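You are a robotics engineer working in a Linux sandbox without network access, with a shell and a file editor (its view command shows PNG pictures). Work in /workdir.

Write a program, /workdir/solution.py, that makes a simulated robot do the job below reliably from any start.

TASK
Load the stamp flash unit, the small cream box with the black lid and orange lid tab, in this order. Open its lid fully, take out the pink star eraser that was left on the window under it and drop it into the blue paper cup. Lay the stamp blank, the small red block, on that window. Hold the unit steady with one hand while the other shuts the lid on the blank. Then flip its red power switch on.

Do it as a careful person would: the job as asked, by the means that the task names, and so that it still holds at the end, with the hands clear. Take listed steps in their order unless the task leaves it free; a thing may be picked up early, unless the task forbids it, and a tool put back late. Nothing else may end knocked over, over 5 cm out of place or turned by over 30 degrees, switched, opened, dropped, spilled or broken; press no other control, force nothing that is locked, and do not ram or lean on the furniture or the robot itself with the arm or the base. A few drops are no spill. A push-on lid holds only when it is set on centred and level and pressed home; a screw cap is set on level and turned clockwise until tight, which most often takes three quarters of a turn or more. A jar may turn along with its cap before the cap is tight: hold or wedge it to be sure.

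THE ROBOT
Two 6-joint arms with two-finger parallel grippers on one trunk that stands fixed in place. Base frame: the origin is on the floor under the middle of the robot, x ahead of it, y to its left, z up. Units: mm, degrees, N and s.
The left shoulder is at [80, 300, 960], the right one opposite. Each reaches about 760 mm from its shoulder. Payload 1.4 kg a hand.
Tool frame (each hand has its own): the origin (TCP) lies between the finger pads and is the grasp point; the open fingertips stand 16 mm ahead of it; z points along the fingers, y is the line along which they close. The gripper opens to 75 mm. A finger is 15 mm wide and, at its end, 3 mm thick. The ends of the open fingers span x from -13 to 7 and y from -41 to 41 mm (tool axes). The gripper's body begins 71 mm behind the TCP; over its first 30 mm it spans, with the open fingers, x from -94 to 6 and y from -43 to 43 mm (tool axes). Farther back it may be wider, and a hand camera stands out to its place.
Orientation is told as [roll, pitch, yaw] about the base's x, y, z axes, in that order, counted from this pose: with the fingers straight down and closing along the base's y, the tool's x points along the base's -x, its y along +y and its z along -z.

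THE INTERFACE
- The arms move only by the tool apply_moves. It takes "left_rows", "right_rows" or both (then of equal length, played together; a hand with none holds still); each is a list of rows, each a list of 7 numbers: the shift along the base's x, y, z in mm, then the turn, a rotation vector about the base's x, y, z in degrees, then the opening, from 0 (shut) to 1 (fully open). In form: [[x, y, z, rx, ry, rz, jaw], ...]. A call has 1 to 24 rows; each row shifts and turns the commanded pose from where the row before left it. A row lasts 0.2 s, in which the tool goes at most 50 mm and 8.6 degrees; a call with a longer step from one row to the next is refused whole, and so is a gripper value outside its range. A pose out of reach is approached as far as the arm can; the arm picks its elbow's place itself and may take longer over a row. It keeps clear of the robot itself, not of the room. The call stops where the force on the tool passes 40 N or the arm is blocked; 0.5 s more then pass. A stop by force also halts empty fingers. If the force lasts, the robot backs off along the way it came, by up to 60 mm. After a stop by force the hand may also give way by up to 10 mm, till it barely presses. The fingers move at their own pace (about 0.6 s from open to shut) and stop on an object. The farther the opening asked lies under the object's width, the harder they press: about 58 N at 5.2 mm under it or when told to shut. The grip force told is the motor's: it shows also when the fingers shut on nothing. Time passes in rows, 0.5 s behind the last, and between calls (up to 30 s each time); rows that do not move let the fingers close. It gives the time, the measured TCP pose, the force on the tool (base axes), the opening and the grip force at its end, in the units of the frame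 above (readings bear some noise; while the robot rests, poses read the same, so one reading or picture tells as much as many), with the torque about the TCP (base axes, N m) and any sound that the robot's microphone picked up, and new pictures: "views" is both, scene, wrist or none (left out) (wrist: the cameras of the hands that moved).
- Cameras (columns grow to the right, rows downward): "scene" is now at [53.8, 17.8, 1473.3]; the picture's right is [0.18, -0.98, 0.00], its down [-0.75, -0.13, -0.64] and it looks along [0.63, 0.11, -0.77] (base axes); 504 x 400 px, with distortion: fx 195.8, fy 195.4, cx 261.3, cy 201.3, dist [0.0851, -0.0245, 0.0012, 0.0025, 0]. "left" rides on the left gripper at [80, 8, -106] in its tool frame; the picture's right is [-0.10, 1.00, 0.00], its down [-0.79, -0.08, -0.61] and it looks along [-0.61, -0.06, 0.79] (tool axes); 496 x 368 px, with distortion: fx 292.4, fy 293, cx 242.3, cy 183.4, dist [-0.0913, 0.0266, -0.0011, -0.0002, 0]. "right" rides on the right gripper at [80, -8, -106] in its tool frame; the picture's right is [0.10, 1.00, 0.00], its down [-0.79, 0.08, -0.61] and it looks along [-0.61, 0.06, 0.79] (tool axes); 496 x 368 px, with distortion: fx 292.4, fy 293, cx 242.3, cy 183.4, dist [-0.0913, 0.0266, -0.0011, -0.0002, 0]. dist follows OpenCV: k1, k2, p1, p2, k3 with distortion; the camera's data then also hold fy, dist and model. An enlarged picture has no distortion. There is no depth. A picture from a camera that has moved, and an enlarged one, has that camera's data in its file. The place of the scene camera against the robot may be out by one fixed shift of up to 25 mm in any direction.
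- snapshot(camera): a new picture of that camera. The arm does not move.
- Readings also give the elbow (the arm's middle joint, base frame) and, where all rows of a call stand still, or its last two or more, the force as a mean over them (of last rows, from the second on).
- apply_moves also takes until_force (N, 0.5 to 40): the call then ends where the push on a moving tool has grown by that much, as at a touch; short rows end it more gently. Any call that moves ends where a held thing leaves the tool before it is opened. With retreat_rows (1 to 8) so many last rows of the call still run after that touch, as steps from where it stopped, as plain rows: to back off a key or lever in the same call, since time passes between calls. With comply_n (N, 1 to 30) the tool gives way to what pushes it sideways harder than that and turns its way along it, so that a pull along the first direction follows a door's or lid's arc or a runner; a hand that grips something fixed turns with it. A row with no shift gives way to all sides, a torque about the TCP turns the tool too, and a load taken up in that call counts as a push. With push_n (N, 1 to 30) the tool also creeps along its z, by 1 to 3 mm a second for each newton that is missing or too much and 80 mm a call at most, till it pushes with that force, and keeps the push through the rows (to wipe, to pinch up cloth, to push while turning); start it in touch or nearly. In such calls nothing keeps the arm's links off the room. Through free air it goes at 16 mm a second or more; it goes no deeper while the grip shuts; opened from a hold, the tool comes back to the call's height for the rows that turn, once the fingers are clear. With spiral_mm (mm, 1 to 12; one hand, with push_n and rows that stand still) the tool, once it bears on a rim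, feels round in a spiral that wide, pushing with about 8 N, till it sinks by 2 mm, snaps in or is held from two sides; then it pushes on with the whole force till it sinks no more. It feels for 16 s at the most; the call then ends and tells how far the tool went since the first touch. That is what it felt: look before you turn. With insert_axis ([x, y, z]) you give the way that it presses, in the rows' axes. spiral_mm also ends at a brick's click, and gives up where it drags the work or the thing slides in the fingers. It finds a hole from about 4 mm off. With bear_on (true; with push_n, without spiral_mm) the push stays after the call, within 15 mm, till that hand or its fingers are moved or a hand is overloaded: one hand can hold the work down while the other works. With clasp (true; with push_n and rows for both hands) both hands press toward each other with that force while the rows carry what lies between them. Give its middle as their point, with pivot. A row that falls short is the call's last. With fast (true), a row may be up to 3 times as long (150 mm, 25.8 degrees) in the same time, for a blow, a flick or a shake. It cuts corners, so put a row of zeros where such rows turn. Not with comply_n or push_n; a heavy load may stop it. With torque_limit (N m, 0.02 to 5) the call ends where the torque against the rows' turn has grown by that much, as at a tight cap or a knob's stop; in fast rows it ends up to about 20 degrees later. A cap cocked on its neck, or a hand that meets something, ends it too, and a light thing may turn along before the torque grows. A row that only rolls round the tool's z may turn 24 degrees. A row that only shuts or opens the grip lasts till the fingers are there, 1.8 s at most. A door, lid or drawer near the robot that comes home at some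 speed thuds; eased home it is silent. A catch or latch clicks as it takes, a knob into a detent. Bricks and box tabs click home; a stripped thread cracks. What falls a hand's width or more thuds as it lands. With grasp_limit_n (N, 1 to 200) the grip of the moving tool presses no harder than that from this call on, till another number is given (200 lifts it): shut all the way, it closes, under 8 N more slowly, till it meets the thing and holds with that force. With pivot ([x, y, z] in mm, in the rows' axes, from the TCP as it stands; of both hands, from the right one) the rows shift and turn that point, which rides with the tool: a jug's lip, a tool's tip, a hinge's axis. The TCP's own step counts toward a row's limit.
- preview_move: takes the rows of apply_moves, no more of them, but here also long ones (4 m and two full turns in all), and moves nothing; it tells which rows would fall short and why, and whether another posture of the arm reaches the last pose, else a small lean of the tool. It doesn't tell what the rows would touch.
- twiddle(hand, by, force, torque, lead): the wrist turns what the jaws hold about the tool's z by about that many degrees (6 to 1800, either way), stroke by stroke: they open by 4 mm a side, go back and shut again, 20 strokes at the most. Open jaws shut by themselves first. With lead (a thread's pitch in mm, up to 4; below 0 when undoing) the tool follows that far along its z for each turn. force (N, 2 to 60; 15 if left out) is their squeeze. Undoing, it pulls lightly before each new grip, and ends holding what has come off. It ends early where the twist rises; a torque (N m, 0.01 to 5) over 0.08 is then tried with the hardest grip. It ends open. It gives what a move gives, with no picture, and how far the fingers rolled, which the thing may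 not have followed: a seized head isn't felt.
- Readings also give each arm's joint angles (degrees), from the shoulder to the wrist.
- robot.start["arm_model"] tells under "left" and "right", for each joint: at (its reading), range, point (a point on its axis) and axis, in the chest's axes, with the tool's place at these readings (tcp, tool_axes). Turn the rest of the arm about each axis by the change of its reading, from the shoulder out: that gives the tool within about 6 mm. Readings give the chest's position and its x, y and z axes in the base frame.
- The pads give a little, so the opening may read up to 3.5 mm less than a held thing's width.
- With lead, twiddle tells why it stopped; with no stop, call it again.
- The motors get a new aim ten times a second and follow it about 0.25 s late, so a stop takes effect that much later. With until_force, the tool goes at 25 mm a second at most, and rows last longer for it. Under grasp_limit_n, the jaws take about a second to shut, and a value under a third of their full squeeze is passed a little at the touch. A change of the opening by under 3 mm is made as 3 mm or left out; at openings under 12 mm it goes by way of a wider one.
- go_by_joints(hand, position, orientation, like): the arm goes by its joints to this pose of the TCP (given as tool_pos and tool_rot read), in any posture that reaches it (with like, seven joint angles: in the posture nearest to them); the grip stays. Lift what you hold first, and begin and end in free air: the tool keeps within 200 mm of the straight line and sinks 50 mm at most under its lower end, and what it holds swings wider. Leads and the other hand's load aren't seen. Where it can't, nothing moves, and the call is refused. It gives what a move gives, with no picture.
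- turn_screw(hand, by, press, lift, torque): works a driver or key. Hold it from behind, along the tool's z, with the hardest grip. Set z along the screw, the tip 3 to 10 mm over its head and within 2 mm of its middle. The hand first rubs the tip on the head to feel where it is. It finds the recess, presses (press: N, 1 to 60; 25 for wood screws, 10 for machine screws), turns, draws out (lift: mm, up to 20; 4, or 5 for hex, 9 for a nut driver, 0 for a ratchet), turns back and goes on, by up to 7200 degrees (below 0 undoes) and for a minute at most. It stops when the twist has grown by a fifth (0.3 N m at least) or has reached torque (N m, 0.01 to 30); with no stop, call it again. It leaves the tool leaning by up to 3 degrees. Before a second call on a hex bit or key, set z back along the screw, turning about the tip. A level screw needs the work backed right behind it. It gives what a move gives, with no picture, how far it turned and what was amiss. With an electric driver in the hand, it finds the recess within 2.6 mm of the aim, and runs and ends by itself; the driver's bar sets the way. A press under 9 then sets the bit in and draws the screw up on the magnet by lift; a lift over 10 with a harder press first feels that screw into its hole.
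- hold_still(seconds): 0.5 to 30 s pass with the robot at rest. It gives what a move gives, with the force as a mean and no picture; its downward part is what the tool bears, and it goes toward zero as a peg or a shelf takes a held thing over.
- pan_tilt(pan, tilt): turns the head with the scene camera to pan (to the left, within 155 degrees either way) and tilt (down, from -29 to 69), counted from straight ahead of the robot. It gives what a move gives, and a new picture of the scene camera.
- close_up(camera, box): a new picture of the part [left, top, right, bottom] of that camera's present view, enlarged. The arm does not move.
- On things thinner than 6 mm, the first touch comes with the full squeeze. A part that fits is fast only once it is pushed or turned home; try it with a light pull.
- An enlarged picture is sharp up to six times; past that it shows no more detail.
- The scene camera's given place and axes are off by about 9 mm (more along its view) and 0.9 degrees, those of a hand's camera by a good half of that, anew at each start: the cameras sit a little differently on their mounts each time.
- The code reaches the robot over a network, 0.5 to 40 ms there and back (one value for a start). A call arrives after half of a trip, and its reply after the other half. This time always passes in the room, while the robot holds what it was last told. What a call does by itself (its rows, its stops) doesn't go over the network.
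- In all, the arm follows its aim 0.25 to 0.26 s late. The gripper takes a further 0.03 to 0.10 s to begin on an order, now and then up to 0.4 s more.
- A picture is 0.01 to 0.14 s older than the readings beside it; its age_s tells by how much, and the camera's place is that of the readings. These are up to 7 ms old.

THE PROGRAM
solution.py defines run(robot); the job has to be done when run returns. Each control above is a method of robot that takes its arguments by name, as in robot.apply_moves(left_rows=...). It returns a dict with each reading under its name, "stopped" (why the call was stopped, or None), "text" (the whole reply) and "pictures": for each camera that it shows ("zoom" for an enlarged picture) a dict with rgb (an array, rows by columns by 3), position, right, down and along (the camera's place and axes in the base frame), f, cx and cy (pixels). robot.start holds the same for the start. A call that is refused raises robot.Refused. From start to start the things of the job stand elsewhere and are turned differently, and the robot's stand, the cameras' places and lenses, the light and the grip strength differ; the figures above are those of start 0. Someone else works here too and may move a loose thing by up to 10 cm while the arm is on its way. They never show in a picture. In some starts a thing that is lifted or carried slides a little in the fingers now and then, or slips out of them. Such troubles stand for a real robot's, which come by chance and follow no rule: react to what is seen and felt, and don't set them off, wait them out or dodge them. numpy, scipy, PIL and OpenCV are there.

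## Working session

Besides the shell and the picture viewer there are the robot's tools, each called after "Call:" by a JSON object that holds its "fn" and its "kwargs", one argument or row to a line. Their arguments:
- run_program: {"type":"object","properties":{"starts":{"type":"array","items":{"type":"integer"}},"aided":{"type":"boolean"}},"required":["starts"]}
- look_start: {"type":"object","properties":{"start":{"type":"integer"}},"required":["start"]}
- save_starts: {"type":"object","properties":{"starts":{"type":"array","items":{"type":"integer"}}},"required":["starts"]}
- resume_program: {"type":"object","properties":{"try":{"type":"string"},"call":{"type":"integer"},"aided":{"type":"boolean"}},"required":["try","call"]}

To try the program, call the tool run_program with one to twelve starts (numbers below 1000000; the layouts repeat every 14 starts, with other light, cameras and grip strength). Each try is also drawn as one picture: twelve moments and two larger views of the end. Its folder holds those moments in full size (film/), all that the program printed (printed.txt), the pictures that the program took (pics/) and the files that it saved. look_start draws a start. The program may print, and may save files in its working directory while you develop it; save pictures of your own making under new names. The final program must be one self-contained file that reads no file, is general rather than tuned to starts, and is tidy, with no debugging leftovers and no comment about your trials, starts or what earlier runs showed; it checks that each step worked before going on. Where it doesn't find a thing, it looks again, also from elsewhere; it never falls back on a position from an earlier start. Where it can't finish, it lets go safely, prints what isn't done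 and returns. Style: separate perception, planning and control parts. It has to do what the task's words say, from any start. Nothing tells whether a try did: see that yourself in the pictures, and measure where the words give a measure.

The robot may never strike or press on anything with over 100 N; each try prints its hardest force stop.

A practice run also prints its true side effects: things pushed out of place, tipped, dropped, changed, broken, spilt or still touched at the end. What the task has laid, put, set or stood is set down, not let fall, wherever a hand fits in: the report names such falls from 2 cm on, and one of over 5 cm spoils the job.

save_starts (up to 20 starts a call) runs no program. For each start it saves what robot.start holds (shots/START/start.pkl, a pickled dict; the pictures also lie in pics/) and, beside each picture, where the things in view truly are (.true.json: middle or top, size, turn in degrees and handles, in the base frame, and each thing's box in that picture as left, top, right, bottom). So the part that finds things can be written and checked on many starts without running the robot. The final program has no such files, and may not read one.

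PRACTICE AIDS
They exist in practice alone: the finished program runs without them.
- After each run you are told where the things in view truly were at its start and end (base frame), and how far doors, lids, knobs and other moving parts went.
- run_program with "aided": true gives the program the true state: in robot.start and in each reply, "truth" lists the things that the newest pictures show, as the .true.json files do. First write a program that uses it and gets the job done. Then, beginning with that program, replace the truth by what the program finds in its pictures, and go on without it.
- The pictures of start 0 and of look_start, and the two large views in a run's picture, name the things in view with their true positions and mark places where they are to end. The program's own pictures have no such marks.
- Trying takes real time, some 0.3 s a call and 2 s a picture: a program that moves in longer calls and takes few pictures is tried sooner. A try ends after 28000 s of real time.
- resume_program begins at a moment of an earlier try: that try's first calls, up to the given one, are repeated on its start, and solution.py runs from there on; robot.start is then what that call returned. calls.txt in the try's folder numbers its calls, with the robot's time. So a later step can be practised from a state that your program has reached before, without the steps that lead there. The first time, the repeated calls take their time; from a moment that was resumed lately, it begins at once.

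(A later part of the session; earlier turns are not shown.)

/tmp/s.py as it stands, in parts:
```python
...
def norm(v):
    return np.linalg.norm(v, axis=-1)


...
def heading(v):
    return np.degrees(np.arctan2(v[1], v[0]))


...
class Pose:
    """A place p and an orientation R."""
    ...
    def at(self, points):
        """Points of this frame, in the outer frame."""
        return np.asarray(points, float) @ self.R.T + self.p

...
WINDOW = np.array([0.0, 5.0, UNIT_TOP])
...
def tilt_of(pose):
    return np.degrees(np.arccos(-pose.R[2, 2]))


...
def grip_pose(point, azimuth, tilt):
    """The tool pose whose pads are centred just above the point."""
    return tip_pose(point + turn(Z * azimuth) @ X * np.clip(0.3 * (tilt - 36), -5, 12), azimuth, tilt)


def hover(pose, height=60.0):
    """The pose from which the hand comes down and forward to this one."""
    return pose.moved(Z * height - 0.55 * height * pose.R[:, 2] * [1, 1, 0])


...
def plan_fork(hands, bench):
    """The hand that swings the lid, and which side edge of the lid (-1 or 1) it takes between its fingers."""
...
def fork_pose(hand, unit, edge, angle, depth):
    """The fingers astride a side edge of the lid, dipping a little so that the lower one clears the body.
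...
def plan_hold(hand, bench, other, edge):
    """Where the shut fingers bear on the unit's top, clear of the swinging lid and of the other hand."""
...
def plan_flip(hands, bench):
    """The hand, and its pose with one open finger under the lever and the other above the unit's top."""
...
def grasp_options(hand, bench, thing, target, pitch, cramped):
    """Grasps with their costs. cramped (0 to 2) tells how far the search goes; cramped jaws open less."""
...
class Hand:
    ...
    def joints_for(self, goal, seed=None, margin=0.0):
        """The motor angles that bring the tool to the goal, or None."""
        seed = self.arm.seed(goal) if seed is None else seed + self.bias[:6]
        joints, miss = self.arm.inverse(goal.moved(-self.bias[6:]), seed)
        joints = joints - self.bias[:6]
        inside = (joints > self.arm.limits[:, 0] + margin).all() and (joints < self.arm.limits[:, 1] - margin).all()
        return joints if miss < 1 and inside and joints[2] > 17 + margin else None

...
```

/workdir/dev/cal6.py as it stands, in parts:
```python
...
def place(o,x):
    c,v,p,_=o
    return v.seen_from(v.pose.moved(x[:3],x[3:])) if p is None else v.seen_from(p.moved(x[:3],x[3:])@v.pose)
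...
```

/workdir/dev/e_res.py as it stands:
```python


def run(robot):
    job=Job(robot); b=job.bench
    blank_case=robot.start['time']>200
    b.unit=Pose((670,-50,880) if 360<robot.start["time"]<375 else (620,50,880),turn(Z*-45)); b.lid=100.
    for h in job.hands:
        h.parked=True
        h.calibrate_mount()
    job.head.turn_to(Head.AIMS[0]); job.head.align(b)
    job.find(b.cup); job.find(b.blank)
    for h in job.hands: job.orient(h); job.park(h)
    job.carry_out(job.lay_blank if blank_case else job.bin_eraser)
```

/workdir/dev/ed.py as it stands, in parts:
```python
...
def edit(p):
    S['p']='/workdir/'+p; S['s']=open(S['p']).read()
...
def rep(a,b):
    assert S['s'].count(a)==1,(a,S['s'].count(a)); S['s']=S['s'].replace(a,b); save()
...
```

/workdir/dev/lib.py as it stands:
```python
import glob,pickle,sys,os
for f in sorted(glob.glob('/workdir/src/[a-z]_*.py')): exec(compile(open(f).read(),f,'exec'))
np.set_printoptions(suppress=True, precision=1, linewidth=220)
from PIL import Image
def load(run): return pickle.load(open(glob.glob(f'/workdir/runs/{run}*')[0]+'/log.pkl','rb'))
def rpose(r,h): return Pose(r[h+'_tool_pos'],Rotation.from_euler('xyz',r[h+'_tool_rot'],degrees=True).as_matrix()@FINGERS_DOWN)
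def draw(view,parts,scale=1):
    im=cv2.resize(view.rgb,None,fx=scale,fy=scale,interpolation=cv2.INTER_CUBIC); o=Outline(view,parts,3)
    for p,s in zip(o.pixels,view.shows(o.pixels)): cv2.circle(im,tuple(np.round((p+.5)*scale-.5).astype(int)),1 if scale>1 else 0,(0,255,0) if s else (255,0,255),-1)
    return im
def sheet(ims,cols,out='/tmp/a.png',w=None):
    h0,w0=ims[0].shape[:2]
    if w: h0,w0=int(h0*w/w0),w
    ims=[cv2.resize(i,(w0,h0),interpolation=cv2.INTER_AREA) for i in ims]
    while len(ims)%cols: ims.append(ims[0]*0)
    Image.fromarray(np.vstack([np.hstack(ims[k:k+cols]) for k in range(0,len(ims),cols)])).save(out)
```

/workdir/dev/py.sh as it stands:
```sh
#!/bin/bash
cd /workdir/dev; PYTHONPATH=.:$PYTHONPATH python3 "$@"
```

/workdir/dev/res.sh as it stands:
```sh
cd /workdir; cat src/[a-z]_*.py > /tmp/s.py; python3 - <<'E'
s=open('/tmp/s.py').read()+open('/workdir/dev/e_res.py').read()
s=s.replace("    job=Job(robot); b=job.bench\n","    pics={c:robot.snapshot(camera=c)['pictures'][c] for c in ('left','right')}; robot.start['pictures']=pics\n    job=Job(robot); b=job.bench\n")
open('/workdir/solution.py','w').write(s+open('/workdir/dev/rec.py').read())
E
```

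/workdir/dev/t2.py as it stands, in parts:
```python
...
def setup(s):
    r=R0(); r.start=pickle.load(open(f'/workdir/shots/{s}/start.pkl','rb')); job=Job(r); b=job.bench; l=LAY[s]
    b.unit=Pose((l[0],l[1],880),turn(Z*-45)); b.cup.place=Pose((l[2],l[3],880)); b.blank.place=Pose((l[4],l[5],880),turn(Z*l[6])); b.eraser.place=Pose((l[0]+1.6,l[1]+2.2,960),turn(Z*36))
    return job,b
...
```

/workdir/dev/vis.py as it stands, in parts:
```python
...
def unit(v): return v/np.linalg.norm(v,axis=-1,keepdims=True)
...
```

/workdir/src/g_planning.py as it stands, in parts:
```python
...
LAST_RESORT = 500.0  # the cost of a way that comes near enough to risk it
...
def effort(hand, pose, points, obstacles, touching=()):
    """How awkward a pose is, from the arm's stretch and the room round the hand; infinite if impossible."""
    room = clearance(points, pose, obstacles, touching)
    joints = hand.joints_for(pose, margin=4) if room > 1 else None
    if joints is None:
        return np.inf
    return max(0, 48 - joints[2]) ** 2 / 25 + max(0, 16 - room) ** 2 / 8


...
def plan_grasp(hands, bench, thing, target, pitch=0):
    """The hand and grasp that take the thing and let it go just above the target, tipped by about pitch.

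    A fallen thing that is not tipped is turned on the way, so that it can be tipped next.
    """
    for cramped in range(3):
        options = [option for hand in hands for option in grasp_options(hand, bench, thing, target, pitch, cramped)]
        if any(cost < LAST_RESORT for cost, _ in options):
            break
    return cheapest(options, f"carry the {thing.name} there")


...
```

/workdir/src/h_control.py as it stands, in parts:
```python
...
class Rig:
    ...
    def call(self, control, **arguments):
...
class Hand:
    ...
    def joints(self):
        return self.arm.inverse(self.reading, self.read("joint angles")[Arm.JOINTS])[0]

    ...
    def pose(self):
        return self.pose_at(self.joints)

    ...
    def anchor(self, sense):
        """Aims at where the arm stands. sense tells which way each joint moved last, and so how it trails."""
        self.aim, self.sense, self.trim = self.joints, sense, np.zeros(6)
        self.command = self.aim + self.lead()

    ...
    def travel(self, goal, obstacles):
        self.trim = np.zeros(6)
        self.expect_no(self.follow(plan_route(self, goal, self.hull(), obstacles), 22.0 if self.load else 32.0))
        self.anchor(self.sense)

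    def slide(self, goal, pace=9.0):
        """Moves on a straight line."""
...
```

```bash
cd /workdir && cat runs/042_start517/printed.txt; cut -c1-220 runs/042_start517/notes.txt | head -120
```

```text
bin_eraser: the right hand did not get to its place
bin_eraser: the right hand did not get to its place
bin_eraser: the right hand cannot reach [ 611.  -22. 1005.]
[3]   mount left [ 2.5 -1.5  2.   0.2  0.2 -0. ] 0.98
[4]   mount right [ 0.4  3.8  2.3  0.1  0.2 -0.1] 0.97
[8]   thing cup True [ 510.7 -179.9  880. ] u [  85.3 -239.8    0. ] 5 0
[10]   thing blank True [492.  312.6 880. ] u [-276.2   95.2    0. ] 101 0
[11]   travel left err [-0.5  2.3 -1.6]
[12]   fix left OK [-159.2  -58.1  175.4] d [-3.1 -0.4  2. ] [ 1.3 -0.8 -2.5] x [-0.1  0.   0.   0. ] share 0.86 bod104/107 but19/23 dis22/32 lev11/12 lid46/57 pla17/32 tab0/0 win83/90
[13]   travel left err [-0.6 -2.5  2.4]
[14]   gap left 75.00 74.60 0.10
[15]   travel right err [-4.2 -0.1 -1.4]
[16]   fix right OK [ -49.  -165.4  183.5] d [-9.  -1.6  9.9] [ 1.1 -4.2  1. ] x [-0.  0.  0.  0.] share 0.94 bod139/154 but23/23 dis36/36 lev10/12 lid122/122 pla28/29 tab9/9 win78/90
[17]   travel right err [ 0.7 -0.4  2.3]
[18]   gap right 75.00 74.90 0.00
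[18] == bin_eraser 0 t 153.50
[18] == open_lid 0 t 153.50
[19]   fit_unit True [620.  50. 880.] -44.97 lid 99.83 -24.00 share 0.97 bod123/124 but18/18 dis28/28 lev9/10 lid85/86 pla22/22 tab30/32 win64/72
[21]   thing cup True [ 510.8 -179.9  880. ] u [  85.2 -239.8    0. ] -8 0
[23]   thing eraser True [620.3 -10.2 960. ] u [ 42.7 -42.3  80. ] 34 0
[23]   grasp right tilt 55.00 grip Grip(spot=array([620.3, -10.2, 962. ]), azimuth=np.float64(411.80498652923154), width=34.0, skew=0) rel 55.00 pitch 0 to [  85.2 -239.8   90. ] az 51.80 14.94
[23] == take 0 t 153.50
[24]   travel right err [-1.7 -0.4 -3.6]
[25]   fix right OK [ -37.5 -162.6  171.4] d [ 0.5 -0.4 -0.1] [ 0.  -0.1 -0.1] x [0.2 0.  0.  0. ] share 0.95 bod136/156 but23/23 dis36/36 lev11/12 lid118/118 pla28/29 tab7/7 win75/75
[25]   grasp right tilt 55.00 grip Grip(spot=array([620.3, -10.2, 962. ]), azimuth=np.float64(411.80498652923154), width=34.0, skew=0) rel 55.00 pitch 0 to [  85.2 -239.8   90. ] az 51.80 14.94
[26]   travel right err [  1.4  -0.4 -27.6]
[27] PRINT bin_eraser: the right hand did not get to its place
[27] == bin_eraser 1 t 165.10
[27] == open_lid 1 t 165.10
[28]   travel right err [ 3.3  2.5 33. ]
[29]   gap right 75.00 74.90 0.00
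[30]   fit_unit True [620.  50. 880.] -44.97 lid 99.83 -24.00 share 0.99 bod123/124 but18/18 dis28/28 lev10/10 lid85/86 pla22/22 tab30/32 win63/63
[32]   thing eraser True [620.3 -10.2 960. ] u [ 42.8 -42.3  80. ] 34 0
[34]   thing cup True [ 510.7 -179.9  880. ] u [  85.2 -239.8    0. ] -14 0
[36]   thing eraser True [620.3 -10.2 960. ] u [ 42.8 -42.3  80. ] 34 0
[36]   grasp right tilt 55.00 grip Grip(spot=array([620.3, -10.2, 962. ]), azimuth=np.float64(411.7842805590367), width=34.0, skew=0) rel 55.00 pitch 0 to [  85.2 -239.8   90. ] az 51.78 14.94
[36] == take 1 t 170.20
[37]   travel right err [-3.9  0.9 -4.8]
[38]   fix right OK [ -40.5 -162.9  170.2] d [-0.  -0.  -0.1] [-0.   0.1 -0. ] x [0.1 0.  0.  0. ] share 0.95 bod129/147 but23/23 dis36/36 lev10/12 lid122/122 pla28/29 tab3/3 win75/76
[38]   grasp right tilt 55.00 grip Grip(spot=array([620.3, -10.2, 962. ]), azimuth=np.float64(411.7842805590367), width=34.0, skew=0) rel 55.00 pitch 0 to [  85.2 -239.8   90. ] az 51.78 14.94
[39]   travel right err [  2.9  -1.6 -15.7]
[40] PRINT bin_eraser: the right hand did not get to its place
[40] == bin_eraser 2 t 183.50
[40] == open_lid 2 t 183.50
[41]   travel right err [-2.5  2.7  4.9]
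[42]   gap right 75.00 74.90 0.10
[43]   fit_unit True [620.  50. 880.] -44.97 lid 99.83 -24.00 share 0.99 bod123/124 but18/18 dis28/28 lev10/10 lid85/86 pla22/22 tab30/32 win63/63
[45]   thing eraser True [620.3 -10.2 960. ] u [ 42.7 -42.3  80. ] 34 0
[47]   thing cup True [ 510.7 -179.9  880. ] u [  85.2 -239.8    0. ] -9 0
[49]   thing eraser True [620.3 -10.2 960. ] u [ 42.8 -42.3  80. ] 34 0
[49]   grasp right tilt 55.00 grip Grip(spot=array([620.3, -10.2, 962. ]), azimuth=np.float64(411.8044148988067), width=34.0, skew=0) rel 55.00 pitch 0 to [  85.2 -239.8   90. ] az 51.80 14.94
[49] == take 2 t 188.40
[50]   travel right err [ 1.1 -0.6 12.7]
[51]   fix right OK [ -36.1 -160.2  187.4] d [-0.2  0.2 -0.2] [-0.  -0.1 -0. ] x [-0.  0.  0.  0.] share 0.97 bod110/120 but23/23 dis36/36 lev5/6 lid118/118 pla23/24 tab25/25 win75/76
[51]   grasp right tilt 55.00 grip Grip(spot=array([620.3, -10.2, 962. ]), azimuth=np.float64(411.8044148988067), width=34.0, skew=0) rel 55.00 pitch 0 to [  85.2 -239.8   90. ] az 51.80 14.94
[52]   travel right err [  1.7  -1.8 -18.3]
[56]   settle right [ 46.4 -72.8 156.5] err [ 0.2 -0.2  0.7] [-0.1 -1.4  0.4] n 4
[57]   fix right OK [ 45.5 -77.4 153.3] d [-1.1 -4.4 -3.9] [-0.2  0.3  0.1] x [0.  0.6 1.5 0.7] share 0.94 bod80/87 but21/23 era66/71 lid86/95 pla7/7 tab24/24 win73/74
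[57] PRINT bin_eraser: the right hand cannot reach [ 611.  -22. 1005.]
[57] == bin_eraser 3 t 205.40
[57] == open_lid 3 t 205.40
[58]   travel right err [-1.7  2.5 16.9]
[59]   gap right 75.00 74.90 0.10
[60]   fit_unit True [620.  50. 880.] -44.97 lid 99.83 -24.00 share 0.99 bod123/124 but18/18 dis28/28 lev10/10 lid85/86 pla22/22 tab30/32 win63/63
[62]   thing eraser True [620.3 -10.2 960. ] u [ 42.8 -42.3  80. ] 34 0
[64]   thing cup True [ 510.7 -179.9  880. ] u [  85.2 -239.8    0. ] -11 0
[66]   thing eraser True [620.3 -10.2 960. ] u [ 42.8 -42.3  80. ] 34 0
[66]   grasp left tilt 52.50 grip Grip(spot=array([620.3, -10.2, 965. ]), azimuth=np.float64(312.8163492083482), width=34.0, skew=0) rel 60.00 pitch 0 to [  85.2 -239.8   90. ] az -47.18 -46.79
[66] == take 3 t 211.50
[67]   travel left err [ 0.2 -0.6 -1.8]
[68]   fix left OK [-153.3  -59.1  173.1] d [ 0.2  0.1 -0. ] [-0.1  0.  -0.1] x [0.1 0.  0.  0. ] share 0.88 bod113/122 but18/19 dis29/36 lev11/12 lid46/56 pla17/32 tab0/0 win82/82
[68]   grasp left tilt 52.50 grip Grip(spot=array([620.3, -10.2, 965. ]), azimuth=np.float64(312.8163492083482), width=34.0, skew=0) rel 60.00 pitch 0 to [  85.2 -239.8   90. ] az -47.18 -46.79
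[69]   travel left err [-0.6  0.6 -0.1]
[70]   settle left [ 12.8 -41.1 159.9] err [0.3 0.4 0.3] [ 0.3 -0.2 -0.1] n 1
[71]   fix left OK [ 12.8 -37.1 157.7] d [-0.3  3.6 -2.5] [0.4 0.  0.2] x [ 0.   0.1 -0.6 -1.1] share 0.93 bod51/60 but17/18 era57/61 lid39/41 win35/35
[72]   settle left [ 27.2 -41.7 127.9] err [-0.9  1.3  1.8] [ 0.2 -0.  -0.2] n 1
[73]   fix left OK [ 25.9 -39.5 129.5] d [-0.4  0.9 -0.2] [-0.1 -0.1 -0.1] x [ 0.  -0.2 -0.  -0.7] share 0.83 bod37/63 but15/15 era57/63 lid17/20 win49/49
[77]   settle left [ 39.3 -42.5 105.9] err [ 1.3 -0.8 -9.1] [ 0.8  0.8 -0.6] n 4
[80]   gap left 0.00 31.00 27.70
[81] == drop_in_cup 3 t 243.60
[82]   travel left err [ 0.7  0.5 -6.7]
[83]   hold [-1.8  0.2 -4.6  1.3] share 0.84 era112/133
[83]   fix left OK [  61.8 -239.1  127.1] d [-0.7 -0.9 -3.8] [ 0.5  0.3 -0.1] x [0.  0.  0.4 0. ] share 1.00 cup65/65
[87]   settle left [  79.8 -239.5  102.1] err [ 0.3  0.1 -0.5] [-0.1 -0.   0.4] n 4
[88]   hold [-0.6  0.1  0.9  0. ] share 0.87 era117/135
[88]   fix left OK [  79.8 -239.4  102. ] d [-0.3  0.1  0.4] [ 0.2 -0.4 -0.2] x [ 0.   0.6 -0.4  0.1] share 1.00 cup72/72
[89]   gap left 57.00 57.00 0.20
[92]   travel left err [ 1.6 -2.   8.5]
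[93]   gap left 75.00 74.90 0.00
[93] == eraser_is_in_cup 3 t 265.40
[95]   thing cup True [ 510.6 -179.8  880. ] u [  85.1 -239.8    0. ] -3 0
[96]   pink False
[98]   travel right err [ 0.1 -0.7 -3.4]
[99]   thing cup True [ 504.7 -179.3  880. ] u [  80.5 -243.7    0. ] -4 0
[101]   travel right err [ 0.6 -0.4  5. ]
[102]   gap right 75.00 74.90 0.10
[102]   pink True
```

```bash
cd /workdir && ls runs/042_start517; sed -n '20,32p' runs/042_start517/calls.txt | cut -c1-300; cat dev/rec.py | head -80; cat dev/t19.py dev/t20.py
```

```text
calls.txt
d008_cup.png
d010_blank.png
d012_fix.png
d016_fix.png
d019_unit.png
d021_cup.png
d023_eraser.png
d025_fix.png
d030_unit.png
d032_eraser.png
d034_cup.png
d036_eraser.png
d038_fix.png
d043_unit.png
d045_eraser.png
d047_cup.png
d049_eraser.png
d051_fix.png
d057_fix.png
d060_unit.png
d062_eraser.png
d064_cup.png
d066_eraser.png
d068_fix.png
d071_fix.png
d073_fix.png
d083_fix.png
d088_fix.png
d095_cup.png
d099_cup.png
film
film.png
log.pkl
notes.txt
pics
printed.txt
solution.py
20 26.9 s apply_moves
21 26.9 s snapshot
22 31.4 s apply_moves
23 32.2 s apply_moves
24 32.2 s close_up
25 36.5 s apply_moves
26 36.5 s snapshot
27 42.6 s apply_moves
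28 42.7 s snapshot
29 45.2 s apply_moves
30 46.5 s apply_moves
31 47.9 s apply_moves
32 49.8 s apply_moves


# ---- development recorder (not part of the final program)
import pickle as _pickle, traceback as _tb
np.set_printoptions(suppress=True, precision=1, linewidth=220)
class _Rec:
    def __init__(s, robot):
        s._r=robot; s.start=robot.start; s.Refused=robot.Refused; s.log=[('start',{},robot.start)]; s.T={}; s._t(robot.start)
    def _t(s,r):
        for t in r.get('truth',[]): s.T[t['name']]=t
    def __getattr__(s,n):
        f=getattr(s._r,n)
        def g(**k):
            r=f(**k); s.log.append((n,k,r)); s._t(r)
            odd={a:b for a,b in r.items() if (a=='stopped' and b) or 'hand' in a or 'sound' in a or 'hear' in a or 'micro' in a}
            if odd: note('   !',str(odd)[:200])
            return r
        return g
_notes=[]; _rec=None; _job=None
def note(*a): _notes.append(f'[{len(_rec.log)-1}] '+' '.join(f'{x:.2f}' if isinstance(x,(float,np.floating)) else str(x) for x in a))
def _draw(view,parts,name):
    im=view.rgb.copy(); o=Outline(view,parts,3)
    for p,s in zip(o.pixels,view.shows(o.pixels)): cv2.circle(im,tuple(np.round(p).astype(int)),0,(0,255,0) if s else (255,0,255),-1)
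    cv2.imwrite(f'd{len(_rec.log)-1:03d}_{name}.png',im[...,::-1])
def _wrap(owner,name,after=None,before=None):
    f=owner[name] if isinstance(owner,dict) else getattr(owner,name)
    def g(*a,**k):
        pre=before(*a,**k) if before else None
        r=f(*a,**k)
        if after: after(r,pre,*a,**k)
        return r
    g.__name__=name
    owner.__setitem__(name,g) if isinstance(owner,dict) else setattr(owner,name,g)
_U=lambda p:_job.bench.unit.local(p) if _job.bench.unit else p
_V=lambda p:p@_job.bench.unit.R if _job.bench.unit else p
def _init(r,pre,job,robot):
    global _job; _job=job
_wrap(Job,'__init__',_init)
for _n in 'survey open_lid bin_eraser lay_blank shut_lid switch_on take set_down drop_in_cup eraser_is_in_cup fork_lid swing_lid unfork_lid'.split():
    _wrap(Job,_n,None,lambda job,*a,_n=_n,**k:note('==',_n,job.attempt,'t',job.rig.state['time']))
_fits=[]
_wrap(Fit,'__init__',lambda r,pre,f,*a,**k:_fits.append(f) or _fits.__delitem__(slice(0,-3)))
def _sh(f): return f'share {f.share():.2f} '+' '.join(f'{k[:3]}{a}/{b}' for k,(a,b) in f.matched.items())
def _fix(r,pre,h,view,parts,*a):
    f=_fits[-1]; note('  fix',h.side,'OK' if r is not None else 'FAIL',_U(h.pose.p),'d',_V(h.pose.p-pre.p),turn_between(pre.R,h.pose.R),'x',f.x[9:],_sh(f))
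    x=f.x.copy(); x[:9]*=r is None; v,p=f.model(np.linalg.lstsq(f.root,x,rcond=None)[0]); _draw(v,p+(h.load.shape(h.pose@h.hold) if h.load else []),'fix')
_wrap(Hand,'fix',_fix,lambda h,*a:h.pose)
_wrap(Hand,'calibrate_mount',lambda r,pre,h:note('  mount',h.side,_fits[-1].x,_fits[-1].share()))
_wrap(globals(),'fit_hold',lambda r,pre,*a:note('  hold',_fits[-1].x,_sh(_fits[-1])))
_wrap(Hand,'settle',lambda r,pre,h,g,*a:note('  settle',h.side,_U(g.p),'err',_V(h.pose.p-g.p),turn_between(g.R,h.pose.R),'n',len(_rec.log)-pre),lambda *a:len(_rec.log))
_wrap(Hand,'push',lambda r,pre,h,g,F,*a:note('  push',h.side,'F',_V(F),'lag',_V(h.pose.p-g.p),'rot',_V(turn_between(g.R,h.pose.R)),'ft',_V(h.read('ft_force')),'ang %.1f'%fork_angle(_job.bench.unit,h.pose),'gap',h.gap))
_wrap(Hand,'set_gap',lambda r,pre,h,g,*a,**k:note('  gap',h.side,float(g),h.gap,float(h.read('grasp_force'))))
_wrap(Head,'find_unit',lambda r,pre,h:note('  unit',r and (r.p,round(r.yaw,1)),h.error,_sh(_fits[-1])))
def _fu(r,pre,view,b,*a): note('  fit_unit',r,b.unit.p,b.unit.yaw,'lid',float(b.lid),b.lever,_sh(_fits[-1])); _draw(view,b.fixture(),'unit')
_wrap(globals(),'fit_unit',_fu)
def _ft(r,pre,view,b,t,spot):
    note('  thing',t.name,r,*((t.place.p,'u',_U(t.place.p),round(t.place.yaw),t.rests.index(t.rest)) if r else (spot,)))
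    _draw(view,t.parts() if r else [],t.name) if r else None
_wrap(globals(),'fit_thing',_ft)
_wrap(globals(),'fit_lever',lambda r,pre,v,b:note('  lever',r,float(b.lever),[round(f.share('lever'),2) for f in _fits]))
_wrap(Job,'bear_down',lambda r,pre,j,h,p:note('  bear',h.read('ft_force'),_V(h.pose.p-p.p)))
_wrap(Hand,'travel',lambda r,pre,h,g,o:note('  travel',h.side,'err',h.pose.p-g.p))
_wrap(globals(),'pink_in_cup',lambda r,pre,*a:note('  pink',r))
_wrap(globals(),'plan_grasp',lambda r,pre,*a:note('  grasp',r.hand.side,'tilt',tilt_of(r.pose),'grip',r.grip,'rel',tilt_of(r.release),'pitch',r.pitch,'to',_U(r.release.p),'az',heading(r.pose.R[:,2]),heading(r.release.R[:,2])))
def _ru(r,pre,view,b):
    f=_fits[-1]; note('  under',r,_U(view.pose.p),f.x,_sh(f)); _draw(view.seen_from(view.pose.moved(f.x[:3],f.x[3:])),b.fixture()+b.blank.parts(),'under')
_wrap(globals(),'blank_in_gap',_ru)
_run=run
def run(robot):
    global _rec
    _rec=_Rec(robot)
    import builtins
    globals()['print']=lambda *a:(note('PRINT',*a),builtins.print(*a))
    try: _run(_rec)
    except Exception: note(_tb.format_exc()); raise
    finally:
        _pickle.dump(_rec.log,open('log.pkl','wb')); open('notes.txt','w').write('\n'.join(_notes)+'\n')
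from t2 import *
def one(s):
    job,b=setup(s); b.lid=100; out=[]
    for t,tg,st in ((b.eraser,b.cup.place.at(Z*90),b.unit.at((-15,-55,80))),(b.blank,b.unit.at(WINDOW),b.unit.p+[-160,200,0])):
        g=plan_carry(job.hands,b,t,tg,st); out.append(f'{g.hand.side[0]} {np.round(g.pose.p,1)} t{tilt_of(g.pose):.0f} az{heading(g.pose.R[:,2]):.0f} o{g.opening:.0f} r{tilt_of(g.release):.0f}'); b.eraser.place=None
    return f'{s} '+' | '.join(out)
print(*map(one,range(14)),sep='\n')
from t17 import *
def make2(k):
    rng=np.random.default_rng(k); s=int(rng.integers(14)); job,b=setup(s); b.lid=100
    for h in job.hands: h.bias=rng.normal(size=9)*Hand.BIAS_SPREAD*.6
    if k%2: t=b.eraser; yaw=rng.uniform(0,72); tg,st=b.cup.place.at(Z*90),b.unit.at((-15,-55,80))
    else: t=b.blank; b.eraser.place=None; yaw=laid(s)+rng.normal()*5; tg,st=b.unit.at(WINDOW),b.unit.p+[-160,200,0]
    while True:
        a,r=np.radians(rng.uniform(-65,-25)),rng.uniform(45,72); u,v=r*np.cos(a),5+r*np.sin(a); p=b.unit.at((u,v,80))
        t.place=Pose(p,turn(Z*yaw))
        if t.parts()[0].distance(b.unit.at([(70,-64,88)]))[0]>11: break
    return job,b,t,tg,st,s,u,v
def case2(k):
    job,b,t,tg,st,s,u,v=make2(k); t0=time.time(); head=(k,s,t.name,round(u),round(v))
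    try: g=plan_carry(job.hands,b,t,tg,st)
    except Trouble as e: return (*head,None)
    P=hand_points(g.hand.side,g.opening); ob=b.obstacles(but=t); bt=[o for o in ob if o.name=='button']
    c=lambda parts,**k:round(min(clearance(P,hover(g.pose,h),parts,**k) for h in range(0,61,6)))
    return (*head,g.hand.side[0],dict(t=round(tilt_of(g.pose)),j3=round(g.hand.joints_for(g.pose)[2]),cup=c(b.cup.parts()),but=c(bt),shut=round(clearance(hand_points(g.hand.side,g.grip.width),g.pose,bt)),rest=c([o for o in ob if o.name not in TOUCHY],touching=SUPPORTS),skew=g.grip.skew,off=round(norm((g.grip.spot-t.place.p)[:2])),w=round(g.grip.width),T=round(time.time()-t0)),'relay' if np.allclose(g.release.p,st) else '')
if __name__=='__main__':
    R=Pool(2).map(case2,range(int(sys.argv[1])),1); ok=[r for r in R if r[5]]
    print(len(R),'no plan',[r[:5] for r in R if not r[5]],'relay',sum(bool(r[7]) for r in ok),'T',np.percentile([r[6]['T'] for r in ok],[50,90,100]))
    for key in ('cup','but','shut','rest','j3'): print(key,np.percentile([r[6][key] for r in ok],[0,5,10,25,50]))
    print('skew',sum(r[6]['skew']!=0 for r in ok),'off',sum(r[6]['off']>0 for r in ok))
    for r in ok:
        if min(r[6]['cup'],r[6]['but'],r[6]['shut']+4)<8: print(*r)
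```

```bash
cd /workdir && cat > /tmp/x.py <<'E'
import pickle,numpy as np
np.set_printoptions(suppress=True,precision=1,linewidth=200)
L=pickle.load(open('/workdir/runs/042_start517/log.pkl','rb'))
for i in (24,25,26,27,28,29,37,38,39,40,41,50,51,52,53,54,55,56):
    n,k,r=L[i]
    print(i,n,len(k.get('right_rows',[])),r.get('time'),r.get('right_tool_pos'),r.get('right_joint angles'),r.get('right_ft_force'),r.get('stopped'),[a for a in r if 'hand' in a])
    if i in(26,39): print(np.array(k['right_rows'])); print(r['text'][:900])
E
dev/py.sh /tmp/x.py
```

```text
24 apply_moves 16 159.9 [485.5, -43.1, 1041.2] [30.5, 29.9, 0.0, 57.0, 57.5, 88.2, -0.1] [-2.2, -2.3, -0.7] None []
25 snapshot 0 None None None None None []
26 apply_moves 8 162.9 [609.8, -38.0, 996.8] [19.8, 58.7, 0.0, 22.8, 55.2, 64.0, -17.9] [9.7, 4.2, 1.8] None []
[[12.6  0.6  0.2  1.2 -0.8  0.9  0.8]
 [26.3  5.1 -2.3  2.7 -1.4  3.6  0.8]
 [26.5  2.6 -3.3  2.7 -1.9  3.8  0.8]
 [26.2 -0.1 -4.3  2.7 -2.5  4.   0.8]
 [23.8 -2.9 -5.   2.5 -2.9  3.9  0.8]
 [10.9 -2.4 -2.7  1.2 -1.6  1.9  0.8]
 [ 0.   0.   0.   0.   0.   0.   0.8]
 [ 0.   0.   0.   0.   0.   0.   0.8]]
time: 162.9
left_tool_pos: [361.6, 395.3, 1080.1]
left_tool_rot: [-2.3, -44.9, 21.7]
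left_ft_force: [1.7, 0.5, 2.1]
left_mean force: [1.61, 0.18, 1.47]
left_wrist_torque: [0.01, 0.04, 0.01]
left_finger_gap: 74.6
left_grasp_force: 0.0
left_joint angles: [-17.6, -18.6, 0.0, 106.0, 47.7, 90.7, 2.9]
left_elbow: [-0.9, 281.1, 1210.0]
right_tool_pos: [609.8, -38.0, 996.8]
right_tool_rot: [8.0, -48.7, 44.5]
right_ft_force: [9.7, 4.2, 1.8]
right_mean force: [6.32, 2.66, 1.1]
right_wrist_torque: [-0.09, 0.13, -0.06]
right_finger_gap: 60.2
right_grasp_force: 0.0
right_joint angles: [19.8, 58.7, 0.0, 22.8, 55.2, 64.0, -17.9]
right_elbow: [291.1, -217.1, 1097.2]
right joints allow a turn about the tool's z of: [0.0, -100.0]
chest position: [0.1, -0.1, 959.8]
chest axes: [[1.0, 0.0, 0.0], [0.0, 1.0, 0.0], [0.0, 0.0, 1.0]]
head pan, tilt: [-0.1, 45.1]
27 apply_moves 8 165.1 [612.1, -36.0, 1069.9] [19.8, 55.5, 0.0, 16.5, 55.4, 63.7, -18.5] [-4.4, -1.4, -0.9] None []
28 apply_moves 18 169.3 [371.2, -392.3, 1102.5] [-15.9, -15.1, 0.0, 98.1, 52.3, 91.5, 1.2] [1.7, -2.0, 2.1] None []
29 apply_moves 1 170.2 [370.1, -392.1, 1100.6] [-15.8, -15.3, 0.0, 98.6, 52.3, 91.6, 1.2] [1.8, -1.1, 2.8] None []
37 apply_moves 16 178.4 [483.2, -41.3, 1040.3] [31.1, 30.9, 0.0, 55.2, 59.4, 89.2, 0.5] [-2.9, -2.8, -2.0] None []
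38 snapshot 0 None None None None None []
39 apply_moves 8 181.7 [611.8, -39.0, 1008.5] [19.6, 57.3, 0.0, 23.6, 54.0, 63.9, -17.9] [11.2, 4.6, 0.8] None []
[[13.   0.6 -0.1  1.3 -0.8  1.   0.8]
 [27.   4.9 -2.6  2.9 -1.5  3.8  0.8]
 [27.2  2.3 -3.3  2.9 -2.1  3.9  0.8]
 [26.4 -0.6 -3.9  2.8 -2.7  4.   0.8]
 [24.1 -3.4 -4.2  2.6 -3.1  3.9  0.8]
 [11.1 -2.6 -2.2  1.2 -1.7  1.9  0.8]
 [ 0.   0.   0.   0.   0.   0.   0.8]
 [ 0.   0.   0.   0.   0.   0.   0.8]]
time: 181.7
left_tool_pos: [361.3, 395.5, 1079.7]
left_tool_rot: [-2.3, -44.9, 21.8]
left_ft_force: [1.8, -0.2, 0.5]
left_mean force: [1.48, -0.12, 1.03]
left_wrist_torque: [0.01, 0.03, 0.0]
left_finger_gap: 74.6
left_grasp_force: 0.2
left_joint angles: [-17.7, -18.7, 0.0, 106.1, 47.7, 90.6, 2.9]
left_elbow: [-1.0, 280.0, 1210.1]
right_tool_pos: [611.8, -39.0, 1008.5]
right_tool_rot: [7.1, -50.2, 45.2]
right_ft_force: [11.2, 4.6, 0.8]
right_mean force: [1.47, 0.69, 0.25]
right_wrist_torque: [-0.05, 0.15, -0.08]
right_finger_gap: 60.2
right_grasp_force: 0.0
right_joint angles: [19.6, 57.3, 0.0, 23.6, 54.0, 63.9, -17.9]
right_elbow: [288.1, -219.0, 1103.1]
right joints allow a turn about the tool's z of: [0.0, -100.0]
chest position: [0.1, -0.1, 959.8]
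chest axes: [[1.0, 0.0, 0.0], [0.0, 1.0, 0.0], [0.0, 0.0, 1.0]]
head pan, tilt: [-0.1, 45.1]
40 apply_moves 6 183.5 [609.3, -35.7, 1050.9] [19.9, 55.3, 0.0, 19.9, 55.0, 63.9, -18.1] [2.9, 0.9, 1.7] None []
41 apply_moves 18 187.7 [364.4, -391.9, 1075.3] [-16.6, -15.2, 0.0, 102.7, 51.3, 90.7, 1.6] [0.9, 1.4, -4.1] None []
50 apply_moves 16 196.3 [488.7, -42.4, 1057.2] [30.5, 30.3, 0.0, 53.3, 59.2, 88.4, 0.2] [-5.0, -3.4, -3.5] None []
51 snapshot 0 None None None None None []
52 apply_moves 8 199.4 [610.5, -39.5, 1006.3] [19.7, 58.5, 0.0, 21.4, 55.9, 64.3, -17.9] [8.0, 2.2, 0.4] None []
53 apply_moves 6 201.1 [609.7, -37.1, 1042.0] [19.8, 52.6, 0.0, 27.1, 51.1, 63.7, -18.2] [-5.3, -1.5, -3.3] None []
54 apply_moves 5 202.7 [604.0, -39.6, 1031.1] [19.8, 51.4, 0.0, 30.6, 51.0, 63.8, -19.0] [-6.1, -1.3, -3.4] None []
55 apply_moves 4 204.0 [606.8, -38.5, 1030.8] [19.8, 51.8, 0.0, 30.4, 50.3, 63.8, -19.0] [-7.3, -2.0, -2.5] None []
56 apply_moves 4 205.4 [609.3, -37.9, 1024.5] [19.8, 52.4, 0.0, 30.6, 49.7, 63.8, -19.0] [-5.7, -2.2, -2.0] None []
```

```bash
cd /workdir && cat dev/t2.py | head -60; cat dev/t17.py; cat /tmp/old.txt; dev/py.sh t19.py > /tmp/new.txt; diff /tmp/old.txt /tmp/new.txt && echo same; nproc
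```

```text
from lib import *
import time
LAY={0:(670,100,503,-138,491,156,-154),1:(670,-100,570,-331,581,103,90),2:(620,-50,476,-292,477,172,-12),3:(720,50,603,-145,631,254,91),4:(720,50,567,-211,595,232,-72),5:(620,-100,473,-353,479,183,119),6:(670,-100,510,-348,534,76,-30),7:(670,-50,564,-260,598,137,-36),8:(720,50,587,-159,540,217,-143),9:(620,50,502,-200,435,272,107),10:(620,-50,468,-240,444,141,136),11:(670,-50,542,-242,579,131,-49),12:(670,-100,475,-279,573,177,-47),13:(620,50,510,-179,492,313,101)}
class R0: pass
def setup(s):
    r=R0(); r.start=pickle.load(open(f'/workdir/shots/{s}/start.pkl','rb')); job=Job(r); b=job.bench; l=LAY[s]
    b.unit=Pose((l[0],l[1],880),turn(Z*-45)); b.cup.place=Pose((l[2],l[3],880)); b.blank.place=Pose((l[4],l[5],880),turn(Z*l[6])); b.eraser.place=Pose((l[0]+1.6,l[1]+2.2,960),turn(Z*36))
    return job,b
def d(h,p,b,gap=60,but=None,t=SUPPORTS): return f'{h.side[0]} t{tilt_of(p):.0f} sw{wrap(heading(p.R[:,2])-h.arm.azimuth(p.p)):.0f} j3={h.joints_for(p)[2]:.0f} c{clearance(hand_points(h.side,gap),p,b.obstacles(but),t):.0f}'
def tr(f):
    try: return f()
    except Trouble as e: return str(e)
def one(s):
    job,b=setup(s); H=job.hands; t0=time.time(); out=[]
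    h,edge=plan_fork(H,b); out.append(f'fork {h.side[0]}{edge} j3 {[round(h.joints_for(fork_pose(h,b.unit,edge,a,17))[2]) for a in (0,104)]}'); b.lid=100
    def g(th,tg):
        G=plan_grasp(H,b,th,tg); return f'{th.name} {d(G.hand,G.pose,b,open_gap(G.width),th)} w{G.width:.0f} rel{tilt_of(G.release):.0f}'
    out.append(tr(lambda:g(b.eraser,b.cup.place.at(Z*90)))); b.eraser.place=None; out.append(tr(lambda:g(b.blank,b.unit.at(WINDOW))))
    b.blank.place=Pose(b.unit.at(WINDOW))
    def hold():
        p=plan_hold(H[1],b,h,edge); sw=np.vstack([fork_pose(h,b.unit,edge,a,dd).at(hand_points('left',34)) for a in range(-4,70,6) for dd in (-45,17)])
        return f'hold u{b.unit.local(p.at(FINGERTIP))[0]:.0f} {d(H[1],p,b,0)} hh{Sweep(sw,0).distance(p.at(hand_points("right",0))).min():.0f} lid{clearance(hand_points("right",0),p,[q for a in range(0,50,3) for q in b.fixture(a)[1:3]]):.0f}'
    out.append(tr(hold)); b.lid=0
    def pinch():
        hh,p=plan_flip(H,b); return f'pinch t{tilt_of(p):.0f} off{wrap(heading(p.R[:,2])-45):.0f} {hh.side[0]}'
    out.append(tr(pinch)); out.append(tr(lambda:'peek t%.0f'%tilt_of(plan_peek(H[1],b,b.cup.place.at(Z*30),70))))
    return f'{s} '+' | '.join(out)+f' {time.time()-t0:.0f}s'
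if __name__=='__main__':
    from multiprocessing import Pool
    print(*Pool(os.cpu_count()).map(one,range(14)),sep='\n')
from t2 import *
from multiprocessing import Pool
import functools
@functools.cache
def laid(s):
    job,b=setup(s); b.lid=100; b.eraser.place=None
    g=plan_carry(job.hands,b,b.blank,b.unit.at(WINDOW),b.unit.p+[-160,200,0])
    return b.blank.place.yaw+heading(g.release.R[:,2])-heading(g.pose.R[:,2])
def make(k):
    rng=np.random.default_rng(k); s=int(rng.integers(14)); job,b=setup(s); b.lid=100
    for h in job.hands: h.bias=rng.normal(size=9)*Hand.BIAS_SPREAD*.6
    if k%2: t=b.eraser; yaw=rng.uniform(0,72); tg,st=b.cup.place.at(Z*90),b.unit.at((-15,-55,80))
    else: t=b.blank; b.eraser.place=None; yaw=laid(s)+rng.normal()*5; tg,st=b.unit.at(WINDOW),b.unit.p+[-160,200,0]
    while True:
        a,r=rng.uniform(0,6.283),rng.uniform(45,75); u,v=r*np.cos(a),5+r*np.sin(a); p=b.unit.at((u,v,80))
        t.place=Pose(p,turn(Z*yaw)); C=t.frame.at(t.corners()*[.85,.85,1] if k%2 else t.corners()); L=b.unit.local(C)
        if L[:,1].max()<74 and L[:,1].min()>-88 and abs(L[:,0]).max()<98 and t.parts()[0].distance(b.unit.at([(70,-64,88)]))[0]>11: break
    return job,b,t,tg,st,s,u,v,norm(p[:2])-norm(b.unit.at(WINDOW)[:2])
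def case(k):
    job,b,t,tg,st,s,u,v,far=make(k); t0=time.time(); head=(k,s,t.name,round(u),round(v),round(far))
    try: g=plan_carry(job.hands,b,t,tg,st)
    except Trouble as e: return (*head,None)
    P=hand_points(g.hand.side,g.opening); ob=b.obstacles(but=t)
    cup=[clearance(P,hover(g.pose,h),b.cup.parts()) for h in (0,10,20,30,45,60)]
    rest=[clearance(P,hover(g.pose,h),[o for o in ob if o.name!='cup'],SUPPORTS) for h in (0,10,20,30,45,60)]
    return (*head,g.hand.side[0],round(tilt_of(g.pose)),round(wrap(heading(g.pose.R[:,2])-g.hand.arm.azimuth(t.place.p))),np.round(cup).astype(int).tolist(),np.round(rest).astype(int).tolist(),'relay' if np.allclose(g.release.p,st) else '',round(time.time()-t0,1))
if __name__=='__main__':
    R=Pool(2).map(case,range(int(sys.argv[1])),1)
    pickle.dump(R,open(sys.argv[2],'wb'))
    for name,G in (('near',[r for r in R if r[5]<15]),('far',[r for r in R if r[5]>=15])):
        ok=[r for r in G if r[6]]
        print(name,len(G),'no plan',len(G)-len(ok),[r[:6] for r in G if not r[6]],'relay',sum(bool(r[11]) for r in ok),'time %.1f max %.1f'%(np.mean([r[12] for r in ok]),max(r[12] for r in ok)))
        print([(lim,'cup',sum(min(r[9])<lim for r in ok),'rest',sum(min(r[10])<lim for r in ok)) for lim in (0,5,10,15,20)])
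        for r in ok:
            if min(r[9])<12 or min(r[10])<1: print(*r)
0 l [668.1 103.3 976.5] t55 az-18 o60 r55 | l [487.4 154.2 900.9] t45 az26 o57 r55
1 r [668.1 -98.9 976.5] t55 az18 o60 r55 | l [577.  103.  900.9] t45 az-0 o75 r75
2 r [617.9 -49.  977.3] t50 az18 o60 r50 | l [473.1 172.8 900.9] t45 az-12 o57 r60
3 l [719.1  53.  973.6] t70 az-18 o60 r70 | l [627.  253.9 900.9] t45 az1 o75 r70
4 l [719.1  53.  973.6] t70 az-18 o60 r75 | l [591.2 230.8 900.9] t45 az18 o75 r70
5 r [617.8 -99.  977.9] t45 az18 o60 r45 | l [477.1 186.5 900.9] t45 az-61 o57 r65
6 r [668.1 -98.9 976.5] t55 az18 o60 r55 | r [532.   72.5 900.9] t45 az60 o75 r55
7 r [668.4 -48.9 975.6] t60 az18 o60 r60 | l [594.7 139.4 900.9] t45 az-36 o57 r70
8 l [719.1  53.  973.6] t70 az-18 o60 r70 | l [536.8 214.6 900.9] t45 az37 o57 r70
9 l [618.1  53.3 976.5] t55 az-18 o60 r60 | l [431.2 270.8 900.9] t45 az17 o75 r50
10 r [617.9 -49.  977.3] t50 az18 o60 r50 | r [441.2 138.1 900.9] t45 az46 o75 r50
11 r [668.4 -48.9 975.6] t60 az18 o60 r60 | l [576.4 134.  900.9] t45 az-49 o57 r70
12 r [668.1 -98.9 976.5] t55 az18 o60 r55 | l [570.3 179.9 900.9] t45 az-47 o57 r75
13 l [618.1  53.3 976.5] t55 az-18 o60 r60 | l [488.1 312.2 900.9] t45 az11 o75 r50
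same
2
```

```bash
cd /workdir && cat > dev/t21.py <<'E'
from t2 import *
from multiprocessing import Pool
def one(s):
    job,b=setup(s); H=job.hands; out=[]
    h,edge=plan_fork(H,b); out.append(f'fork {h.side[0]}{edge} j3 {[round(h.joints_for(fork_pose(h,b.unit,edge,a,17))[2]) for a in (0,104)]}'); b.lid=100
    for t,tg in ((b.eraser,b.cup.place.at(Z*90)),(b.blank,b.unit.at(WINDOW))):
        O=[o for hand in H for o in grasp_options(hand,b,t,tg,0,0)]
        c,g=min(O,key=lambda o:o[0]); J=lambda p:round(g.hand.joints_for(p)[2])
        rel=grip_pose(tg,heading(g.release.R[:,2]),tilt_of(g.release))
        out.append(f'{t.name} {g.hand.side[0]} cost {c:.0f} j3 {J(g.pose)} {J(hover(g.pose))} rel {J(rel)} t{tilt_of(g.pose):.0f}/{tilt_of(g.release):.0f}'); b.eraser.place=None
    b.blank.place=Pose(b.unit.at(WINDOW)); o=[x for x in H if x is not h][0]
    p=plan_hold(o,b,h,edge); out.append(f'hold j3 {o.joints_for(p)[2]:.0f} t{tilt_of(p):.0f}'); b.lid=0
    hh,p=plan_flip(H,b); out.append(f'flip {hh.side[0]} {hh.joints_for(p)[2]:.0f} t{tilt_of(p):.0f}')
    return f'{s} '+' | '.join(out)
print(*Pool(2).map(one,range(14)),sep='\n')
E
dev/py.sh t21.py | tee /tmp/j3_old.txt
```

```text
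0 fork l-1 j3 [114, 73] | eraser l cost 3 j3 53 51 rel 62 t55/55 | blank l cost 7 j3 102 96 rel 53 t45/55 | hold j3 86 t75 | flip r 100 t68
1 fork l-1 j3 [88, 60] | eraser r cost 3 j3 52 50 rel 101 t55/55 | blank l cost 18 j3 82 79 rel 42 t45/75 | hold j3 111 t75 | flip r 127 t68
2 fork l-1 j3 [111, 86] | eraser r cost 3 j3 55 50 rel 118 t50/50 | blank l cost 5 j3 120 117 rel 55 t45/60 | hold j3 118 t75 | flip r 135 t68
3 fork l-1 j3 [96, 47] | eraser l cost 12 j3 48 54 rel 50 t70/70 | blank l cost 14 j3 79 78 rel 48 t45/70 | hold j3 81 t75 | flip r 97 t68
4 fork l-1 j3 [96, 47] | eraser l cost 12 j3 48 54 rel 48 t70/75 | blank l cost 15 j3 86 83 rel 48 t45/70 | hold j3 81 t75 | flip r 97 t68
5 fork l-1 j3 [101, 80] | eraser r cost 2 j3 53 46 rel 111 t45/45 | blank l cost 10 j3 107 100 rel 49 t45/65 | hold j3 123 t75 | flip r 139 t68
6 fork l-1 j3 [88, 60] | eraser r cost 3 j3 52 50 rel 116 t55/55 | blank r cost 6 j3 60 58 rel 51 t45/55 | hold j3 111 t75 | flip r 127 t68
7 fork l-1 j3 [98, 67] | eraser r cost 4 j3 54 54 rel 109 t60/60 | blank l cost 10 j3 80 78 rel 50 t45/70 | hold j3 106 t75 | flip r 123 t68
8 fork l-1 j3 [96, 47] | eraser l cost 12 j3 48 54 rel 52 t70/70 | blank l cost 16 j3 91 84 rel 48 t45/70 | hold j3 81 t75 | flip r 97 t68
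9 fork l-1 j3 [123, 91] | eraser l cost 4 j3 68 65 rel 49 t55/60 | blank l cost 5 j3 131 125 rel 57 t45/50 | hold j3 108 t75 | flip r 121 t68
10 fork l-1 j3 [110, 86] | eraser r cost 3 j3 55 50 rel 118 t50/50 | blank r cost 4 j3 74 74 rel 55 t45/50 | hold j3 122 t75 | flip r 135 t68
11 fork l-1 j3 [98, 67] | eraser r cost 4 j3 54 54 rel 114 t60/60 | blank l cost 11 j3 81 77 rel 50 t45/70 | hold j3 106 t75 | flip r 123 t68
12 fork l-1 j3 [88, 60] | eraser r cost 3 j3 52 50 rel 124 t55/55 | blank l cost 17 j3 86 82 rel 42 t45/75 | hold j3 109 t70 | flip r 127 t68
13 fork l-1 j3 [123, 91] | eraser l cost 4 j3 67 65 rel 55 t55/60 | blank l cost 4 j3 121 117 rel 57 t45/50 | hold j3 108 t75 | flip r 121 t68
```

```bash
cd /workdir && cat > /tmp/x.py <<'E'
from ed import *
edit('src/g_planning.py')
rep("""    return max(0, 48 - joints[2]) ** 2 / 25 + max(0, 16 - room) ** 2 / 8
""","""    stretch = max(0, 48 - joints[2]) ** 2 / 25 + max(0, 30 - joints[2]) ** 2
    return stretch + max(0, 16 - room) ** 2 / 8
""")
rep("""    for cramped in range(3):
        options = [option for hand in hands for option in grasp_options(hand, bench, thing, target, pitch, cramped)]
        if any(cost < LAST_RESORT for cost, _ in options):
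            break
""","""    options = []
    for cramped, good_enough in enumerate((50, LAST_RESORT, np.inf)):
        options += [(cost + 20 * cramped, grasp) for hand in hands
                    for cost, grasp in grasp_options(hand, bench, thing, target, pitch, cramped)]
        if any(cost < good_enough for cost, _ in options):
            break
""")
edit('src/h_control.py')
rep("""32.0))
        self.anchor(self.sense)
""","""32.0))
        if norm(self.pose.p - goal.p) > 10:
            self.rig.call("hold_still", seconds=1.0)  # a stretched arm swings for a while
        self.anchor(self.sense)
""")
E
cat dev/ed.py; dev/py.sh /tmp/x.py; git diff --stat 2>/dev/null | tail -1; grep -n "stretch\|good_enough" src/*.py; dev/py.sh t19.py > /tmp/new.txt; diff /tmp/old.txt /tmp/new.txt && echo same; dev/py.sh t21.py | diff - /tmp/j3_old.txt && echo same2
```

```text
S={}
def edit(p):
    S['p']='/workdir/'+p; S['s']=open(S['p']).read()
def save(): open(S['p'],'w').write(S['s'])
def rep(a,b):
    assert S['s'].count(a)==1,(a,S['s'].count(a)); S['s']=S['s'].replace(a,b); save()
def between(a,b,new):
    s=S['s']; assert s.count(a)==1,(a,s.count(a)); i=s.index(a); j=s.index(b,i); S['s']=s[:i]+new+s[j:]; save()
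src/g_planning.py:59:    """How awkward a pose is, from the arm's stretch and the room round the hand; infinite if impossible."""
src/g_planning.py:64:    stretch = max(0, 48 - joints[2]) ** 2 / 25 + max(0, 30 - joints[2]) ** 2
src/g_planning.py:65:    return stretch + max(0, 16 - room) ** 2 / 8
src/g_planning.py:292:    for cramped, good_enough in enumerate((50, LAST_RESORT, np.inf)):
src/g_planning.py:295:        if any(cost < good_enough for cost, _ in options):
src/h_control.py:191:            self.rig.call("hold_still", seconds=1.0)  # a stretched arm swings for a while
same
same2
```

```bash
cd /workdir && time dev/py.sh t20.py 160
```

```text
160 no plan [(126, 4, 'blank', 62, -26), (154, 4, 'blank', 44, -18)] relay 0 T [ 1.  6. 20.]
cup [-1.  14.9 18.7 38.  58.5]
but [ 2.  8.  9. 12. 15.]
shut [ 3.  8. 10. 12. 16.]
rest [ 1.  4.  7. 14. 28.]
j3 [24.  31.9 36.  44.  49. ]
skew 25 off 28
21 4 eraser 42 -41 r {'t': 70, 'j3': 33, 'cup': 38, 'but': 7, 'shut': 7, 'rest': 30, 'skew': 0, 'off': 0, 'w': 34, 'T': 13} 
105 3 eraser 50 -31 r {'t': 80, 'j3': 30, 'cup': 23, 'but': 2, 'shut': 3, 'rest': 12, 'skew': 0, 'off': 0, 'w': 34, 'T': 15} 
110 8 blank 58 -31 l {'t': 82, 'j3': 28, 'cup': 80, 'but': 3, 'shut': 8, 'rest': 10, 'skew': 24, 'off': 15, 'w': 31, 'T': 6} 
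116 3 blank 52 -30 r {'t': 82, 'j3': 34, 'cup': -1, 'but': 10, 'shut': 6, 'rest': 10, 'skew': -12, 'off': 15, 'w': 31, 'T': 4} 
real	3m19.421s
user	6m29.340s
sys	0m0.223s
```

```bash
cd /workdir && bash dev/res.sh && wc -l solution.py
```

```text
1853 solution.py
```

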